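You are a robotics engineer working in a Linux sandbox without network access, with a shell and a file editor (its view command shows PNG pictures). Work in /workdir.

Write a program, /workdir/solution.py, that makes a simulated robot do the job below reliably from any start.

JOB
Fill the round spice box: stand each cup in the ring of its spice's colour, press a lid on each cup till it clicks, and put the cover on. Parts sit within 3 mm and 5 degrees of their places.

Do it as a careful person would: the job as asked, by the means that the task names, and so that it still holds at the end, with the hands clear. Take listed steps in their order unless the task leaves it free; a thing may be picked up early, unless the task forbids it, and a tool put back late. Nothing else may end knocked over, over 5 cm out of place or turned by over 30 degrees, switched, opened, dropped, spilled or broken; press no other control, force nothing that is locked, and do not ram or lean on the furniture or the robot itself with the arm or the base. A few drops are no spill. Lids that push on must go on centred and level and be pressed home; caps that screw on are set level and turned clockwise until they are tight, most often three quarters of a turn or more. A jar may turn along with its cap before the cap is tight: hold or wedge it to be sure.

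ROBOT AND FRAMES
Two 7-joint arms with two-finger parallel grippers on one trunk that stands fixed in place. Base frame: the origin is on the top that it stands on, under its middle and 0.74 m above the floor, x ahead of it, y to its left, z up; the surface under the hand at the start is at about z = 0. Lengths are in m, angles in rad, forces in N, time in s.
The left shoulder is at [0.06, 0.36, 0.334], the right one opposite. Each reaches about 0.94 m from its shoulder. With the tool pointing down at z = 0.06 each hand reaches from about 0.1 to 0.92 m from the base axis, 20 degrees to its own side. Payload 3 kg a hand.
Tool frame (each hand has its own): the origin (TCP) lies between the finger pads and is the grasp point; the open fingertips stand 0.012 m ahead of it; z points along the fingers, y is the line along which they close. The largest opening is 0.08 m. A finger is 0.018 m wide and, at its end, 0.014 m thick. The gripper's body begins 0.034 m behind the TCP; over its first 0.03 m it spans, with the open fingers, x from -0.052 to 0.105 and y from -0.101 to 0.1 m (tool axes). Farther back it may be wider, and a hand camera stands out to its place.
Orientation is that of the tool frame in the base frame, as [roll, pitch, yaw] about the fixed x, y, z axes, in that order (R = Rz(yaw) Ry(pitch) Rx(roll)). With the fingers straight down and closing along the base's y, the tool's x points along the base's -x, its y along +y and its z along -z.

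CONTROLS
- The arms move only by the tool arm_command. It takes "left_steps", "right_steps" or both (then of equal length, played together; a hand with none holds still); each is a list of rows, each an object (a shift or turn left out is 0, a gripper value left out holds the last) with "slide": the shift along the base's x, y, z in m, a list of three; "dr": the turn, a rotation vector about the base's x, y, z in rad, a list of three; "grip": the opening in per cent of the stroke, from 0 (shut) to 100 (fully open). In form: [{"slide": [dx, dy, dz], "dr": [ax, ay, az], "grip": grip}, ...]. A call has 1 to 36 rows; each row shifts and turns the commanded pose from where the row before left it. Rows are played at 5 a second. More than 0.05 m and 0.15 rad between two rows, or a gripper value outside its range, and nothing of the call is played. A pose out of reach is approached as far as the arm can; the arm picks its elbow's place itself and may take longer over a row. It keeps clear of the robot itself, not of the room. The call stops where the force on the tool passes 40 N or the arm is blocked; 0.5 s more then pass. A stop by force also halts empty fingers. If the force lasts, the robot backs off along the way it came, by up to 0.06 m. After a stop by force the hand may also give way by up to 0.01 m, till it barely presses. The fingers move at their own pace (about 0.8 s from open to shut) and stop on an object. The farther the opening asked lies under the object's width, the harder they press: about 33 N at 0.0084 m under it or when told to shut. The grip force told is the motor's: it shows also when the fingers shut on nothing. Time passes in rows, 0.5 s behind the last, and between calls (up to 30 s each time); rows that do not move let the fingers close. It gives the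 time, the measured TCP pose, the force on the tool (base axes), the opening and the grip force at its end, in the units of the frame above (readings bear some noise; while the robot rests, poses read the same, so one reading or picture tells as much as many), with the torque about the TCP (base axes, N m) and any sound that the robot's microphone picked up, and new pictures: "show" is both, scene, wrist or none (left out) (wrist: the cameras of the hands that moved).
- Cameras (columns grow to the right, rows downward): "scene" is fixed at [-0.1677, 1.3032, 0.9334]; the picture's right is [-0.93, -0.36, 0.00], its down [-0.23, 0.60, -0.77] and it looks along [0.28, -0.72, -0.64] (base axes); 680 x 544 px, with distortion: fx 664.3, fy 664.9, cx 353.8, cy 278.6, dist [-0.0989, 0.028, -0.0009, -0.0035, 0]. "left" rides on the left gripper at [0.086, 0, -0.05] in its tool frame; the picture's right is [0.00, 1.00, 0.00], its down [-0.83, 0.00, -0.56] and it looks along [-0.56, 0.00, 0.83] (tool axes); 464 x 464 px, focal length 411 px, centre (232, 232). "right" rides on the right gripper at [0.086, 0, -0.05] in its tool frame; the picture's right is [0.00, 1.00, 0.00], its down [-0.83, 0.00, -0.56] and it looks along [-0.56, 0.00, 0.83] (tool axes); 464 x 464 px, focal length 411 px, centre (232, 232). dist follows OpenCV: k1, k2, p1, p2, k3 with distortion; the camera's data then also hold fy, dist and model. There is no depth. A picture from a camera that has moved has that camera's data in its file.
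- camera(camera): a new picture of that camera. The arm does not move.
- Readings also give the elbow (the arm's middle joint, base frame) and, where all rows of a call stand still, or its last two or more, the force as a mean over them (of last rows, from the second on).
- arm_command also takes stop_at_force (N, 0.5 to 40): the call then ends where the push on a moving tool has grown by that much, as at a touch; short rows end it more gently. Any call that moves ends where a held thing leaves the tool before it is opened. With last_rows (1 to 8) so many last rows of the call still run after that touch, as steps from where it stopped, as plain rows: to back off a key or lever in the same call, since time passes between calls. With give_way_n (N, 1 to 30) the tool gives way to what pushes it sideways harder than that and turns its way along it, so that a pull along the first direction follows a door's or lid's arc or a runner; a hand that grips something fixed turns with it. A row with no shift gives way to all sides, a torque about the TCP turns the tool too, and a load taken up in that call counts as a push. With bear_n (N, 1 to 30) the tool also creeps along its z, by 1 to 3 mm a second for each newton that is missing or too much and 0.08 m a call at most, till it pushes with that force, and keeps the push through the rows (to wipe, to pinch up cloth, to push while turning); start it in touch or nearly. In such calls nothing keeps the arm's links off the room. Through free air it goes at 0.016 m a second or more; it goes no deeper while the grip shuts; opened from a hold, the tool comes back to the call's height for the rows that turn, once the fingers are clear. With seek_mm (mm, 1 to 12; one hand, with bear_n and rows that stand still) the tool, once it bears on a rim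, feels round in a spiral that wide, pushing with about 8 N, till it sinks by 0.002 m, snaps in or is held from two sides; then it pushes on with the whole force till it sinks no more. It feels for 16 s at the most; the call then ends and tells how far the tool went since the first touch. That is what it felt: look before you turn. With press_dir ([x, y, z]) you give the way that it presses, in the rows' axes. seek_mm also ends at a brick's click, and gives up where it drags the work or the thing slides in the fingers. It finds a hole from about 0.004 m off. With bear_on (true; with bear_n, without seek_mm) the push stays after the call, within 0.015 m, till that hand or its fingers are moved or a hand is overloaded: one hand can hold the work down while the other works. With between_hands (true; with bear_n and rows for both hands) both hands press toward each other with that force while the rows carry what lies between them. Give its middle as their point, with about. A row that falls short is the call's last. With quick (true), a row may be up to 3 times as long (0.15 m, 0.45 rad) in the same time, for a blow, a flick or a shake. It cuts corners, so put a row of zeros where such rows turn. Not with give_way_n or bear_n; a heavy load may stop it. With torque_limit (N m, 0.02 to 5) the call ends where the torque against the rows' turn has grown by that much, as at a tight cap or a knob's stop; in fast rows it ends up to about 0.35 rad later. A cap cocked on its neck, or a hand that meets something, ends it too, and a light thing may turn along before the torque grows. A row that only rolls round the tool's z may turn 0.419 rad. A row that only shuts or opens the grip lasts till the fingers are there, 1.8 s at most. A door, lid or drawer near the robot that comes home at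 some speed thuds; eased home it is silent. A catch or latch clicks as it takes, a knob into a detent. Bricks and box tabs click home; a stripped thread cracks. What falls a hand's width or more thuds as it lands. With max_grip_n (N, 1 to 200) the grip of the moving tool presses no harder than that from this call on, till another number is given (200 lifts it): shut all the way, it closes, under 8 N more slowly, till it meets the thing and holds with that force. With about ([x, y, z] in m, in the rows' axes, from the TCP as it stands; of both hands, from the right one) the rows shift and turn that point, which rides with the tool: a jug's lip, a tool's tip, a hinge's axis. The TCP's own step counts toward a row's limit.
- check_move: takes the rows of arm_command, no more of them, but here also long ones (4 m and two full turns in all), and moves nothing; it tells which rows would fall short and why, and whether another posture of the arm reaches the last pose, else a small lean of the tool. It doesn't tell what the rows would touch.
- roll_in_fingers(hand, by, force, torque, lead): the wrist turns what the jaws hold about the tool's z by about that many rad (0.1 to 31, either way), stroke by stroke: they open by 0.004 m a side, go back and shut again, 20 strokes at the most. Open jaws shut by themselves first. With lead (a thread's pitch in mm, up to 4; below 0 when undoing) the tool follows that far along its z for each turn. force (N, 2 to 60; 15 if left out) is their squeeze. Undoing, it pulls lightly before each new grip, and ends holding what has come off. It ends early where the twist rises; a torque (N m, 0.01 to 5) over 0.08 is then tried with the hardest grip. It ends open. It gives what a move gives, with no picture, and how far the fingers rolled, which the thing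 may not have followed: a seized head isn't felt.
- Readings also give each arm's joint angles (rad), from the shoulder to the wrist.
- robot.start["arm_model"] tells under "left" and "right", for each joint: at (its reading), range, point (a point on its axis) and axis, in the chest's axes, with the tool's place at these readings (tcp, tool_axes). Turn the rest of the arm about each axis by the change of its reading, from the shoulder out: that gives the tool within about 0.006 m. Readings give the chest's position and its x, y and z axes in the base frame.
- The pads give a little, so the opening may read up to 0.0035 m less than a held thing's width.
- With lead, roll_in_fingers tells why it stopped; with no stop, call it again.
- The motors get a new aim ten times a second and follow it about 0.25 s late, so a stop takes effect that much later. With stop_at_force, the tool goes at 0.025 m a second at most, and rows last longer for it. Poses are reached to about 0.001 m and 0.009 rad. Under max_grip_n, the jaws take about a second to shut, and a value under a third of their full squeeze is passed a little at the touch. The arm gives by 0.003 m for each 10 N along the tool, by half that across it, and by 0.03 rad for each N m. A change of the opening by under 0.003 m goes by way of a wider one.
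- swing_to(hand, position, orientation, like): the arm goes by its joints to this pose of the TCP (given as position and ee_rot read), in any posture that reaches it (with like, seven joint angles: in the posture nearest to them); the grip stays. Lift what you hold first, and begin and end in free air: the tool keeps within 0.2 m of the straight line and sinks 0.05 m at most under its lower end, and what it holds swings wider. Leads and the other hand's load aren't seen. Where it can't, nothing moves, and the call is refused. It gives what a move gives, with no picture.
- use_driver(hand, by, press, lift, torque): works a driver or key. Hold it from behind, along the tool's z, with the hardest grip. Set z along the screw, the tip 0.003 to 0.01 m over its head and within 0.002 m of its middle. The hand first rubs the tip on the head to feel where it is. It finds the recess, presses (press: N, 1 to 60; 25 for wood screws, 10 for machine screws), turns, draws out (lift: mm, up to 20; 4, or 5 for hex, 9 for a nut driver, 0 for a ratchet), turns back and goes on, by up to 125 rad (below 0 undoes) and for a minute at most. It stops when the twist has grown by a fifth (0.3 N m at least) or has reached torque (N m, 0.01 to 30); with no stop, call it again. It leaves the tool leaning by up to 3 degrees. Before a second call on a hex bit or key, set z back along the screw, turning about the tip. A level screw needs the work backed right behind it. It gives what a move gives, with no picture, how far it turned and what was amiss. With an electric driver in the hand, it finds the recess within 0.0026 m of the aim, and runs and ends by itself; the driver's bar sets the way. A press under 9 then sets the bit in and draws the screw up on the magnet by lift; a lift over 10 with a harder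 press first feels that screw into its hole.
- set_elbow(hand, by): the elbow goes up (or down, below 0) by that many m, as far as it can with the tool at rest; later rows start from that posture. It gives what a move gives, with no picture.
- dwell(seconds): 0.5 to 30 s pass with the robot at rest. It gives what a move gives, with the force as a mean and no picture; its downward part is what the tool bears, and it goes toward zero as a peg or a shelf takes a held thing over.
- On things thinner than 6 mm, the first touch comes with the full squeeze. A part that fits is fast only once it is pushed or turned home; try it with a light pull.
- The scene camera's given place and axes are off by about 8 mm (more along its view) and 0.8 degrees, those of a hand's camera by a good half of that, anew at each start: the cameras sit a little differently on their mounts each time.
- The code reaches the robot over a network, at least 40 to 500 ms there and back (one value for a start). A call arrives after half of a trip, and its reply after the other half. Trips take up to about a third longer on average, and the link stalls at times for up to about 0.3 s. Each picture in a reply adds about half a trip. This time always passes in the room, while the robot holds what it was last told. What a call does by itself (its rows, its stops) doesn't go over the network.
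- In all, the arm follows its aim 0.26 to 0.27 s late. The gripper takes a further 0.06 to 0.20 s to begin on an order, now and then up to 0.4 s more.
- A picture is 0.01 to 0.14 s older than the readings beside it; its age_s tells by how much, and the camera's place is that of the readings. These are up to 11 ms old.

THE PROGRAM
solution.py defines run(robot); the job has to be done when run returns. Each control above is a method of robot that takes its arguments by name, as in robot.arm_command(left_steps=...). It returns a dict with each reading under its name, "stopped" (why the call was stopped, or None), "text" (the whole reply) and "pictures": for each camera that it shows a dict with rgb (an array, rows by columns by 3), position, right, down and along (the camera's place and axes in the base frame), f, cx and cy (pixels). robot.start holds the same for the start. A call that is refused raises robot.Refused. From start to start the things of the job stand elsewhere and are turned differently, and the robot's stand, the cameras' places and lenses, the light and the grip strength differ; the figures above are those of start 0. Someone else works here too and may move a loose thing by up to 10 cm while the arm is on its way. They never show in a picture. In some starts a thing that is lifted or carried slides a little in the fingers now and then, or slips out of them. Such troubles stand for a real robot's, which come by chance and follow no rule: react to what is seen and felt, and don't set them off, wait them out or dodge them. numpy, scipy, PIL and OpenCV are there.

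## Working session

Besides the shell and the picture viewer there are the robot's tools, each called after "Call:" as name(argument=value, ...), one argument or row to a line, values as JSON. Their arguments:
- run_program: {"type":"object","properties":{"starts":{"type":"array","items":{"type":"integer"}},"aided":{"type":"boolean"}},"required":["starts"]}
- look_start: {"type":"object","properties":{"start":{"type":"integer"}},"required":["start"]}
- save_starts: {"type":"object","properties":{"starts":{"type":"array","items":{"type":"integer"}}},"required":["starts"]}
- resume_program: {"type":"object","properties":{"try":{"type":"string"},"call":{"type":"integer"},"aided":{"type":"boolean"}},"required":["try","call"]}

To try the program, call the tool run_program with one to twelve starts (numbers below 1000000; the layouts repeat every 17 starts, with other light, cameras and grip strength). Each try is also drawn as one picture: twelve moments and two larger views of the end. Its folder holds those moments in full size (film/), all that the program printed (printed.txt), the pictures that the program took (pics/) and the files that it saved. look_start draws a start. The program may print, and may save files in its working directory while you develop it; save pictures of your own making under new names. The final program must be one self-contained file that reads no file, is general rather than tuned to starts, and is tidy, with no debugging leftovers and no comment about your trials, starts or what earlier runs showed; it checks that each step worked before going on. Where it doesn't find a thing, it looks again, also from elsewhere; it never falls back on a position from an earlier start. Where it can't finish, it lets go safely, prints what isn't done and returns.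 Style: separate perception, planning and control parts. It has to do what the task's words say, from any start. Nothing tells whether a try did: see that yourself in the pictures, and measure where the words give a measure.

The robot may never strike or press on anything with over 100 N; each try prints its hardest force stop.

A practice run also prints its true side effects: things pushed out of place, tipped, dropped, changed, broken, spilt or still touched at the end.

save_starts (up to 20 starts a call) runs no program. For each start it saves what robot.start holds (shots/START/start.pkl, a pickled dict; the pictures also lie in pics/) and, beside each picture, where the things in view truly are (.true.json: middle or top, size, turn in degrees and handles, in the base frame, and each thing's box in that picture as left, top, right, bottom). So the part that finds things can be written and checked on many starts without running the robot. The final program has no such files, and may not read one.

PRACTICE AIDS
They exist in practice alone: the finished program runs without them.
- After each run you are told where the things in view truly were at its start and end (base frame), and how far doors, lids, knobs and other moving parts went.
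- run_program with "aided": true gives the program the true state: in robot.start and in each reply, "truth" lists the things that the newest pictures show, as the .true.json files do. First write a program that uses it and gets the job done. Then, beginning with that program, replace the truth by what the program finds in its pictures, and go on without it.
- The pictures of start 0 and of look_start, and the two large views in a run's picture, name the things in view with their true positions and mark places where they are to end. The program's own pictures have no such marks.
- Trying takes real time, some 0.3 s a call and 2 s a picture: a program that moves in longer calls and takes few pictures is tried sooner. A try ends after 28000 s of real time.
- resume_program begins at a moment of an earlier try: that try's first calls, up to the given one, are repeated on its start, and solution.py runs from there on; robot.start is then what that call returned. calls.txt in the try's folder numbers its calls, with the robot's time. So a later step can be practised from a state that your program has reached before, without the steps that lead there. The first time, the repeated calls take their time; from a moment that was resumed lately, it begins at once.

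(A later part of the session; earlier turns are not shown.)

View /workdir/dev/a.png

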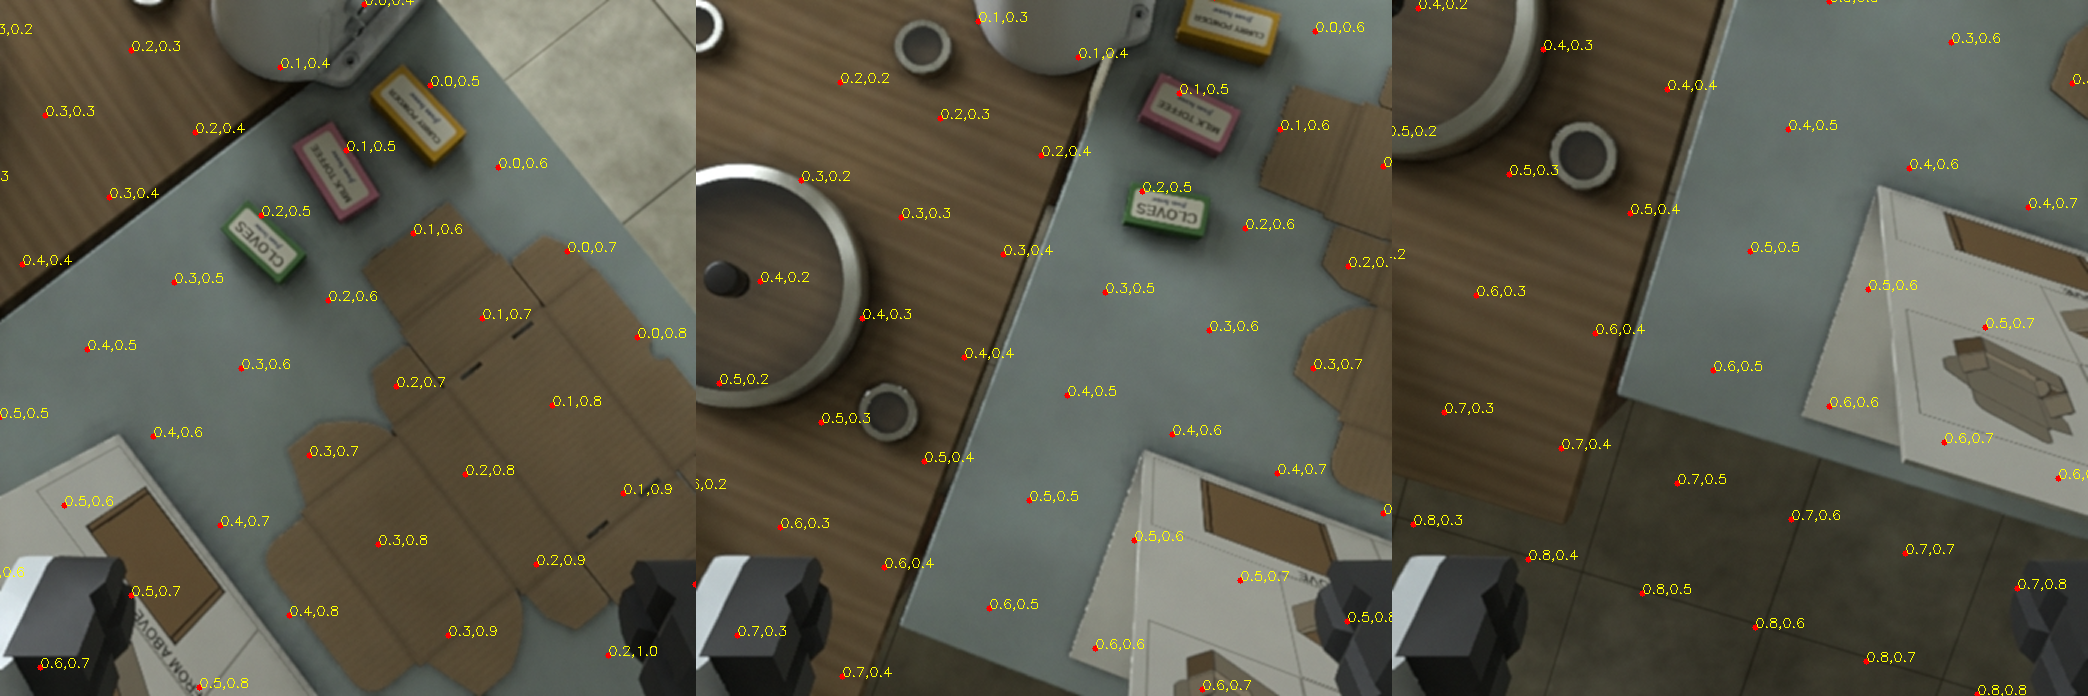

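```bash
cd /workdir/dev; wc -l src/*.py; cat build.sh; cat x.py; cat src/a_model.py src/b_see.py
```

```text
  309 src/a_model.py
  118 src/b_see.py
  166 src/c_find.py
  227 src/d_measure.py
  339 src/e_plan.py
   90 src/f_ctl.py
  388 src/g_job.py
 1637 total
#!/bin/bash
# usage: build.sh [extra files]; concatenates the sources into solution.py
cd /workdir; cat dev/src/*.py "$@" > solution.py; python3 -m py_compile solution.py && wc -l solution.py


# ---- development only
import pickle, time, traceback
np.set_printoptions(precision=2, suppress=True, linewidth=200)
_SPY = {}
def _fmt(a):
    if isinstance(a, Fix): return f"fix({a.foot[0]:.4f},{a.foot[1]:.4f} s{a.score:.2f} v{a.shown:.2f})"
    if isinstance(a, Part): return f"{a.spice} {a.kind}({a.foot[0]:.3f},{a.foot[1]:.3f} t{a.trust:.1f})"
    if isinstance(a, Stance): return f"[{a.grip.hand} lean {a.grip.lean:.2f} yaw {a.yaw:.2f} at {a.foot.round(3).tolist()} c{a.cost:.1f} m{joint_margin(a.low).min():.2f}]"
    return str(a)
def note(*a):
    s = _SPY.get('s'); _print(f"  {s.t:6.1f} #{s.n} p{len(s.pics)-1}" if s else '', *map(_fmt, a), file=_LOG, flush=True)
_LOG, _print = open('notes.txt', 'w'), print
def print(*a): _print(*a); _print(*a, file=_LOG, flush=True)
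class Spy:
    def __init__(s, robot):
        s.r, s.start, s.Refused, s.t, s.n, s.pics, s.log, s.truth = robot, robot.start, robot.Refused, 0, 0, [], [], None
    def __getattr__(s, name):
        def call(**k):
            try: r = getattr(s.r, name)(**k)
            except s.Refused as e: note('REFUSED', name, str(e)[:200], k, _SPY['job'].arms.joints('left').tolist(), _SPY['job'].arms.joints('right').tolist()); raise
            s.n += 1; s.t = r.get('time_s', s.t)
            if r.get('stopped') and 'as much as was asked' not in r['stopped']: note('STOPPED', name, r['stopped'][:200])
            if r.get('heard') and r['heard'] != 'snap': note('HEARD', r['heard'])
            s.log.append((name, k, {a: b for a, b in r.items() if a not in ('pictures', 'text')}))
            if name == 'camera':
                job = _SPY['job']; h = k['camera']; pic = dict(r['pictures'][h]); pic['rgb'] = cv2.imencode('.png', pic['rgb'])[1]
                import copy
                s.pics.append(dict(hand=h, pic=pic, tool=job.arms.pose(h), opening=job.arms.opening(h), corr=job.arms.corrections[h], truth=r.get('truth'), n=s.n,
                                   box=job.scene.box and copy.deepcopy(vars(job.scene.box)), parts=[dict(vars(p)) for p in job.scene.parts], load=job.load and dict(vars(job.load))))
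            return r
        return call
_run = run
_Job = Job
class Job(_Job):
    def __init__(self, robot):
        super().__init__(robot); _SPY['job'] = self
    def calibrate_cameras(self):
        ok = super().calibrate_cameras(); note('calibrated', ok, {h: c * 1e3 for h, c in self.arms.corrections.items()}, self.scene.box.centre * 1e3, np.degrees(self.scene.box.yaw), self.scene.box.spices); return ok
    def read_survey(self, views):
        super().read_survey(views); note('survey', len(views), *self.scene.parts)
def run(robot):
    s = _SPY['s'] = Spy(robot); t0 = time.time()
    try: _run(s)
    except Exception: traceback.print_exc(file=__import__('sys').stdout)
    finally:
        pickle.dump(dict(pics=s.pics, log=s.log), open('spy.pkl', 'wb'))
        print('real', round(time.time() - t0), 'cpu', round(time.process_time()))
"""Fill the round spice box: each cup into its ring, a lid on each cup, then the cover.

The file has five parts: the model of the robot and the things, perception (pictures to
places), planning (places to joint paths), control (paths and touches to robot calls) and
the job itself. Lengths are in m, angles in rad, forces in N.
"""
from dataclasses import dataclass, field, replace
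from functools import cached_property
from itertools import chain

import cv2
import numpy as np
from scipy import ndimage
from scipy.optimize import differential_evolution, least_squares, linear_sum_assignment
from scipy.spatial.distance import cdist
from scipy.spatial.transform import Rotation

# ======================================================================================
# Model: the robot
# ======================================================================================

HANDS = ("left", "right")
OTHER = {"left": "right", "right": "left"}
UP = np.array([0.0, 0.0, 1.0])
LEVEL = np.array([1.0, 1.0, 0.0])

# The left arm is the mirror image of the right one, so one chain serves for both.
MIRROR = {"left": np.array([1.0, -1.0, 1.0]), "right": np.ones(3)}
SHOULDER = np.array([0.06, -0.36, 0.334])
CHAIN = ((0, 0, 0), (0, 0, -1), (0, 0.316, 1), (0.0825, 0, 1),  # offset, length, quarter twists
         (-0.0825, 0.384, -1), (0, 0, 1), (0.088, 0, 1))
TOOL_LENGTH = 0.207
JOINT_SIGN = np.array([1, 1, 1, -1, 1, -1, 1.0])
JOINT_ZERO = np.array([0, 0, 0, 0, 0, np.pi, np.pi])
JOINT_LOW = np.array([-2.862, -1.727, -2.862, 0.105, -2.862, -0.575, -3.647])
JOINT_HIGH = np.array([2.862, 1.727, 2.862, 3.036, 2.862, 3.124, 2.076])
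FULL_OPENING = 0.08
CAMERA_PLACE = np.array([0.086, 0.0, -0.05])
CAMERA_LEAN = 0.596  # between the camera's line of sight and the fingers

# Spheres that cover the arm: link (7 is the tool), centre in its frame, radius.
ARM_SPHERES = np.array([
    (0, 0, -.08, 0, .06), (0, 0, -.03, 0, .06), (0, 0, 0, -.07, .06), (0, 0, 0, -.12, .06),
    (0, 0, 0, -.17, .06), (1, 0, 0, .03, .06), (1, 0, 0, .08, .06), (1, 0, -.07, .03, .055),
    (1, 0, -.12, 0, .06), (1, 0, -.17, 0, .06), (2, 0, 0, -.1, .06), (2, 0, 0, -.06, .05),
    (2, .08, .06, 0, .055), (2, .08, .02, 0, .055), (3, 0, 0, .02, .055), (3, 0, 0, .06, .055),
    (3, -.08, .06, 0, .055), (3, -.08, .095, 0, .06), (4, 0, 0, -.22, .06), (4, 0, .05, -.18, .05),
    (4, 0, .08, -.14, .035), (4, 0, .085, -.1, .035), (4, 0, .09, -.05, .035), (4, 0, .055, 0, .05),
    (4, 0, .08, 0, .05), (5, 0, 0, 0, .05), (5, .085, -.01, 0, .048), (5, .085, .035, 0, .048),
    (6, 0, 0, .07, .048), (6, 0, .06, .082, .03), (6, 0, -.06, .082, .03), (7, .095, 0, -.062, .022),
    (7, .055, 0, -.08, .015), (7, -.035, 0, -.062, .025), (7, 0, .035, -.01, .022), (7, 0, -.035, -.01, .022),
    *[(7, 0, y, z, .028) for y in (-.078, -.026, .026, .078) for z in (-.058, -.09)]])
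SPHERE_LINK = ARM_SPHERES[:, 0].astype(int)
SPHERE_RADIUS = ARM_SPHERES[:, 4]
SELF_PAIRS = np.nonzero(SPHERE_LINK[:, None] - SPHERE_LINK[None, :] >= 3)

# Upright cylinders (x, y, radius, top) that cover the two arm bases and the mast between them.
STAND = np.array([(0.06, 0.36, 0.105, 0.16), (0.06, -0.36, 0.105, 0.16), (0, 0, 0.058, 0.07),
                  (0, 0, 0.05, 0.11), (-0.005, 0, 0.027, 0.2), (-0.03, 0, 0.027, 0.35),
                  (-0.06, 0, 0.04, 1.5)])


def unit(v):
    return v / np.linalg.norm(v, axis=-1, keepdims=True)


def wrap(angle):
    return (angle + np.pi) % (2 * np.pi) - np.pi


def heading(angle):
    """Level unit vectors at these angles from the x axis."""
    angle = np.asarray(angle, float)
    return np.stack([np.cos(angle), np.sin(angle), np.zeros_like(angle)], -1)


def turn(axis, angle):
    """Rotation matrices about the x (0), y (1) or z (2) axis."""
    angle = np.asarray(angle, float)
    i, j = (axis + 1) % 3, (axis + 2) % 3
    m = np.zeros(angle.shape + (3, 3))
    m[..., axis, axis] = 1
    m[..., i, i] = m[..., j, j] = np.cos(angle)
    m[..., j, i] = np.sin(angle)
    m[..., i, j] = -np.sin(angle)
    return m


def tool_rotation(yaw, lean):
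    """Fingers down and closing level; a positive lean lifts the camera's side of the hand."""
    return turn(2, yaw) @ turn(1, np.pi + np.asarray(lean))


def link_frames(hand, joints):
    """Axes (n, 8, 3, 3) and origins (n, 8, 3) of the seven links and the tool."""
    angles = np.atleast_2d(joints) * JOINT_SIGN + JOINT_ZERO
    axes, origins = np.empty((len(angles), 8, 3, 3)), np.empty((len(angles), 8, 3))
    rot, at = np.eye(3)[None], SHOULDER
    for i, (offset, length, twist) in enumerate(CHAIN):
        at = at + offset * rot[:, :, 0]
        rot = rot @ turn(0, twist * np.pi / 2) @ turn(2, angles[:, i])
        at = at + length * rot[:, :, 2]
        axes[:, i], origins[:, i] = rot, at
    axes[:, 7], origins[:, 7] = rot * MIRROR[hand], at + TOOL_LENGTH * rot[:, :, 2]
    return axes * MIRROR[hand][:, None], origins * MIRROR[hand]


def tool_pose(hand, joints):
    axes, origins = link_frames(hand, joints)
    return origins[:, 7], axes[:, 7]


def arm_spheres(axes, origins):
    return origins[:, SPHERE_LINK] + np.einsum("nmij,mj->nmi", axes[:, SPHERE_LINK], ARM_SPHERES[:, 1:4])


def tool_jacobian(hand, joints):
    """Tool position, tool axes and the Jacobian (n, 6, 7) of shift and turn."""
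    axes, origins = link_frames(hand, joints)
    spin = axes[:, :7, :, 2] * JOINT_SIGN[:, None] * MIRROR[hand][1]
    shift = np.cross(spin, origins[:, 7:] - origins[:, :7])
    return origins[:, 7], axes[:, 7], np.concatenate([shift, spin], 2).transpose(0, 2, 1)


def joint_margin(joints):
    return np.minimum(joints - JOINT_LOW, JOINT_HIGH - joints)


def all_postures(hand, position, rotation, last_joint):
    """The four joint solutions (4, n, 7) for tool poses and angles of the last joint; NaN if none."""
    position, rotation = position * MIRROR[hand], rotation * MIRROR[hand] * MIRROR[hand][:, None]
    q7 = last_joint + np.pi
    wrist_axes = rotation @ turn(2, -q7) @ turn(0, -np.pi / 2)
    back = SHOULDER - (position - TOOL_LENGTH * rotation[:, :, 2] - CHAIN[6][0] * wrist_axes[:, :, 0])
    upper, fore = complex(-CHAIN[3][0], -CHAIN[2][1]), complex(CHAIN[4][0], CHAIN[4][1])
    solutions = []
    with np.errstate(invalid="ignore"):
        bend = np.arccos((abs(upper) ** 2 + abs(fore) ** 2 - (back ** 2).sum(1)) / (2 * abs(upper * fore)))
        q4 = wrap(np.angle(upper / fore) + bend)
        in_elbow = upper * np.exp(-1j * q4) - fore
        in_wrist = np.einsum("nji,nj->ni", wrist_axes, back)
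        roll = np.arcsin(in_wrist[:, 2] / in_elbow.real)
        for q5 in (roll, np.pi - roll):
            q6 = np.arctan2(in_elbow.imag, in_elbow.real * np.cos(q5)) - np.arctan2(in_wrist[:, 1], in_wrist[:, 0])
            rest = turn(0, np.pi / 2) @ turn(2, q4) @ turn(1, q5) @ turn(2, q6)
            m = wrist_axes @ rest.transpose(0, 2, 1)
            for s in (1, -1):
                q1, q3 = np.arctan2(s * m[:, 1, 2], s * m[:, 0, 2]), np.arctan2(s * m[:, 2, 1], -s * m[:, 2, 0])
                solutions.append(np.stack([q1, s * np.arccos(m[:, 2, 2]), q3, q4, q5, q6, q7], 1))
    middle = (JOINT_LOW + JOINT_HIGH) / 2
    return middle + wrap((np.array(solutions) - JOINT_ZERO) * JOINT_SIGN - middle)


def least_step(jacobian, error):
    """The smallest damped joint step that takes out the error."""
    flipped = jacobian.transpose(0, 2, 1)
    gram = jacobian @ flipped + 1e-5 * np.eye(jacobian.shape[1])
    step = (flipped @ np.linalg.solve(gram, error[..., None]))[..., 0]
    return step * np.minimum(1, 0.3 / (np.abs(step).max(1, keepdims=True) + 1e-9))


def nearest_posture(hand, position, rotation, joints):
    """Joints (n, 7) near the given ones that reach the tool poses, and whether they do."""
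    joints = np.atleast_2d(joints)
    for _ in range(12):
        at, axes, jacobian = tool_jacobian(hand, joints)
        error = np.c_[position - at, Rotation.from_matrix(rotation @ axes.transpose(0, 2, 1)).as_rotvec()]
        if np.abs(error).max() < 2e-5:
            break
        joints = joints + least_step(jacobian, error)
    return joints, (np.abs(error).max(1) < 3e-4) & (joint_margin(joints).min(1) > 0.015)


def hand_outline(opening):
    """Points on the edges of the gripper, its camera and its fingers, in the tool frame."""
    body = [(x, y, -0.034) for x in (-0.021, 0.021) for y in np.linspace(-0.1, 0.1, 13)]
    body += [(x, y, z) for x in (-0.025, 0.025) for y in np.linspace(-0.1, 0.1, 7) for z in (-0.065, -0.1)]
    body += [(-0.052, y, z) for y in (-0.018, 0, 0.018) for z in (-0.042, -0.08)]
    body += [(x, y, z) for y in (-0.015, 0.015) for x, z in ((0.111, -0.071), (0.105, -0.055), (0.087, -0.043))]
    sections = ((0.012, 0.014), (0.003, 0.014), (-0.006, 0.014), (-0.014, 0.02), (-0.022, 0.026))
    fingers = [(x, side * (opening / 2 + share * thick), z) for z, thick in sections for side in (-1, 1)
               for x, share in ((-0.009, 0), (0.009, 0), (-0.009, 1), (0, 1), (0.009, 1))]
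    return np.array(body + fingers)


# ======================================================================================
# Model: the things
# ======================================================================================

@dataclass(frozen=True)
class Shape:
    radius: float
    height: float
    grip_width: float   # the opening that is read while it is held
    grip_height: float  # of the fingertips' lowest corner over its foot
    seat: float         # height of its foot when it is in its place


SHAPES = {"cup": Shape(0.024, 0.040, 0.047, 0.024, 0.004),
          "lid": Shape(0.025, 0.012, 0.0495, 0.0022, 0.037),
          "cover": Shape(0.1085, 0.055, 0.029, 0.037, 0.026)}
BOX_RADIUS, BOX_BORE, BOX_HEIGHT = 0.1075, 0.1017, 0.035
RING_RADIUS, RING_HEIGHT, RING_SPACING = 0.028, 0.0165, 0.0635
SPICES = ("salt", "turmeric", "chilli", "cardamom", "pepper", "coriander", "cinnamon")
RING_SPOTS = np.vstack([np.zeros(3), RING_SPACING * heading(np.arange(6) * np.pi / 3)])


@dataclass(eq=False)
class Part:
    """A cup, a lid or the cover, standing on the table."""
    kind: str
    foot: np.ndarray
    spice: str = ""
    trust: float = 0.0  # the scores of its sightings, summed

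    def cylinders(self):
        shape = SHAPES[self.kind]
        if self.kind == "cover":
            return [(*self.foot[:2], shape.radius, 0.03), (*self.foot[:2], 0.015, shape.height)]
        return [(*self.foot[:2], shape.radius, shape.height)]


@dataclass
class Box:
    """The spice box. Ring 0 is the middle one, rings 1 to 6 go round it from the yaw on."""
    centre: np.ndarray
    yaw: float
    spices: tuple = ()
    filled: frozenset = frozenset()
    lidded: frozenset = frozenset()
    covered: bool = False

    def with_part(self, kind, index):
        return replace(self, filled=self.filled | {index}, lidded=self.lidded | ({index} if kind == "lid" else set()),
                       covered=kind == "cover")

    def lacking(self, kind):
        """The rings that are still to get such a part; the cover counts for the middle one."""
        done = {"cup": self.filled, "lid": self.lidded, "cover": range(0 if self.covered else 1, 7)}[kind]
        return [index for index in range(7) if index not in done]

    def ring(self, index):
        return self.centre + turn(2, self.yaw) @ RING_SPOTS[index]

    def state(self, index):
        return "lid" if index in self.lidded else "cup" if index in self.filled else "empty"

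    def seat(self, kind, index):
        return self.ring(index) + SHAPES[kind].seat * UP

    def cylinders(self, but=None):
        """Its wall, the rings that are filled, and the cups in them with their lids."""
        cup, lid = SHAPES["cup"], SHAPES["lid"]
        return ([(*self.centre[:2], BOX_RADIUS, BOX_HEIGHT, BOX_BORE)]
                + [(*self.ring(i)[:2], RING_RADIUS, RING_HEIGHT) for i in self.filled]
                + [(*self.ring(i)[:2], cup.radius, cup.seat + cup.height) for i in self.filled - {but}]
                + [(*self.ring(i)[:2], lid.radius, lid.seat + lid.height) for i in self.lidded - {but}])


@dataclass(frozen=True, eq=False)
class Grip:
    """How a part sits in a hand: it is upright at this lean, with its foot here in the tool frame."""
    hand: str
    kind: str
    lean: float
    foot: np.ndarray

    @property
    def axis(self):
        return tool_rotation(0, self.lean)[2]

    def tool_poses(self, foot, yaw):
        rotation = tool_rotation(yaw, self.lean)
        return foot - rotation @ self.foot, rotation

    def taken(self, foot, tool):
        """The grip that fingers in this pose get on a part that stands there; they centre it as they close."""
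        position, rotation = tool
        return replace(self, lean=np.arctan2(rotation[2, 0], -rotation[2, 2]), foot=(foot - position) @ rotation * [1, 0, 1])

    def changed(self, change):
        """After the part's top has shifted (three values, in the part's axes) and it has leant about that point."""
        height = SHAPES[self.kind].height
        top = self.foot + height * self.axis + change[:3] @ tool_rotation(0, self.lean)
        return replace(self, lean=self.lean + change[3], foot=top - height * tool_rotation(0, self.lean + change[3])[2])

    def foot_at(self, tool):
        return tool[0] + tool[1] @ self.foot

    def outline(self):
        """Points round the part's foot, in the tool frame."""
        rim = SHAPES[self.kind].radius * heading(np.arange(12) * np.pi / 6)
        return self.foot + rim @ tool_rotation(0, self.lean)


@dataclass
class Scene:
    """All that is known of the loose things."""
    box: Box = None
    parts: list = field(default_factory=list)

    def remove(self, part):
        self.parts = [other for other in self.parts if other is not part]

    def part_cylinders(self, but=None):
        return [cylinder for part in self.parts if part is not but for cylinder in part.cylinders()]

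    def cylinders(self, but=None):
        return self.part_cylinders(but) + [(*self.box.centre[:2], BOX_RADIUS, BOX_HEIGHT)] + self.box.cylinders()[1:]


# ======================================================================================
# Perception
# ======================================================================================

class View:
    """A wrist picture with the corrected place of its camera. Colours are kept as logarithms."""

    def __init__(self, hand, picture, tool, opening, correction):
        self.hand, self.picture, self.tool, self.opening = hand, picture, tool, opening
        self.colour = np.log(picture["rgb"].astype(np.float32) + 8)
        self.correct(correction)
        inner = opening / 2 - (0.0003 if correction.any() else 0.008)
        finger = np.array([(x, y, z) for x in (-0.0105, 0.0105) for z, outer in ((0.0135, 0.019), (-0.025, 0.07))
                           for y in (inner, opening / 2 + outer)])
        for side in (1, -1):
            self.blank(finger * [1, side, 1], 0 if correction.any() else 25)

    def blank(self, points, margin):
        """Blank out what lies behind a body with these corners in the tool frame."""
        hull = cv2.convexHull(self.project(self.tool[0] + points @ self.tool[1].T).round().astype(np.int32))
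        cv2.fillConvexPoly(self.colour, hull - [0, margin], (np.nan,) * 3)
        cv2.fillConvexPoly(self.colour, hull + [0, margin], (np.nan,) * 3)

    def past(self, grip):
        """The same picture with the held part blanked out; of the cover only the knob hides anything."""
        view = View(self.hand, self.picture, self.tool, self.opening, self.correction)
        shape = SHAPES[grip.kind]
        rim = (shape.grip_width / 2 + 0.002) * heading(np.arange(24) * np.pi / 12)
        points = np.vstack([rim + (0.028 if grip.kind == "cover" else 0) * UP, rim + shape.height * UP])
        view.blank(grip.foot + points @ tool_rotation(0, grip.lean), 2)
        return view

    def correct(self, correction):
        """Apply a shift and a turn, both in the camera's own axes, to its given place."""
        axes = np.column_stack([self.picture[key] for key in ("right", "down", "along")])
        self.correction = correction
        self.position = self.picture["position"] + axes @ correction[:3]
        self.axes = axes @ Rotation.from_rotvec(correction[3:]).as_matrix()

    def project(self, points):
        local = (points - self.position) @ self.axes
        centre = np.array([self.picture["cx"], self.picture["cy"]]) - 0.5
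        return centre + self.picture["f"] * local[..., :2] / np.maximum(local[..., 2:], 1e-3)

    def sample(self, points):
        """The colours at a table of points; NaN where the picture doesn't show them."""
        pixels = self.project(points).clip(-9, 9999).astype(np.float32)
        return cv2.remap(self.colour, pixels, None, cv2.INTER_LINEAR, borderValue=(np.nan,) * 3)

    @cached_property
    def edges(self):
        """At each pixel the direction across an edge, as a doubled angle, up to 1 long for a strong one."""
        smooth = cv2.GaussianBlur(self.colour, (3, 3), 0.6)
        slope = np.nan_to_num(cv2.Scharr(smooth, -1, 1, 0) + 1j * cv2.Scharr(smooth, -1, 0, 1)) / 32
        power = (np.abs(slope) ** 2).sum(2)
        doubled = (slope ** 2).sum(2) / (0.5 * power + 1.2 * cv2.GaussianBlur(power, (7, 7), 1.5) + 0.03 ** 2)
        return np.dstack([doubled.real, doubled.imag]).astype(np.float32)

    def pixel_size(self, point):
        return np.linalg.norm(point - self.position) / self.picture["f"]

    def aim(self, height=0.0):
        """Where the line of sight meets this height."""
        return self.position + self.axes[:, 2] * (height - self.position[2]) / self.axes[2, 2]

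    def shows(self, points):
        return ~np.isnan(self.sample(points[None])[0, :, 0])

    def median_colour(self, centre, inner, outer):
        """Of a level disc or annulus; NaN if less than half of it shows."""
        points = centre + np.linspace(inner, outer, 8)[:, None, None] * heading(np.arange(40) * np.pi / 20)
        colours = self.sample(points).reshape(-1, 3)
        colours = colours[~np.isnan(colours[:, 0])]
        return np.median(colours, 0) if len(colours) > 160 else np.full(3, np.nan)


def level_grid(centre, half, step):
    line = np.arange(-round(half / step), round(half / step) + 1) * step
    x, y = np.meshgrid(line, line)
    return centre + np.stack([x, y, np.zeros_like(x)], -1)


class Plan:
    """A picture redrawn as seen from straight above, true to scale at one height."""

    def __init__(self, view, centre, half, step):
        self.step, self.points = step, level_grid(centre, half, step)
        blur = 0.7 * max(1.0, view.pixel_size(centre) / step)
        colour = cv2.GaussianBlur(view.sample(self.points), (7, 7), blur)
        slope = (cv2.Sobel(colour, -1, 1, 0) + 1j * cv2.Sobel(colour, -1, 0, 1)) * blur / 8
        self.known = (~np.isnan(slope[..., 0])).astype(np.float32)
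        self.slope = np.nan_to_num(slope)

    def along_circle(self, values, radius, order):
        """At each point, the mean round it of the values' part that points away from it."""
        reach = int(radius / self.step) + 2
        y, x = np.mgrid[-reach:reach + 1, -reach:reach + 1]
        band = np.clip(1.2 - np.abs(np.hypot(x, y) - radius / self.step), 0, 1)
        kernel = band / band.sum() * np.exp(1j * order * np.arctan2(y, x))
        return sum(cv2.filter2D(np.float32(part(values)), -1, np.float32(part(kernel)), borderType=cv2.BORDER_CONSTANT)
                   for part in (np.real, np.imag))

    def roundness(self, radius):
        """How much of a circle round each point lies on an edge of any colour (up to 1)."""
        doubled = (self.slope ** 2).sum(2) / ((np.abs(self.slope) ** 2).sum(2) + 0.03 ** 2)
        return self.along_circle(doubled, radius, 2)

    def brightening(self, radius):
        """How much of a circle round each point has brighter steel just outside (-1 to 1)."""
        blue = self.slope[..., 2]
        return self.along_circle(blue / np.hypot(np.abs(blue), 0.02), radius, 1)

    def peaks(self, score, least, apart):
        size = 2 * int(apart / self.step) + 1
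        top = (score >= cv2.dilate(score, np.ones((size, size), np.uint8))) & (score > least)
        return sorted(zip(score[top].tolist(), self.points[top]), key=lambda peak: -peak[0])
```

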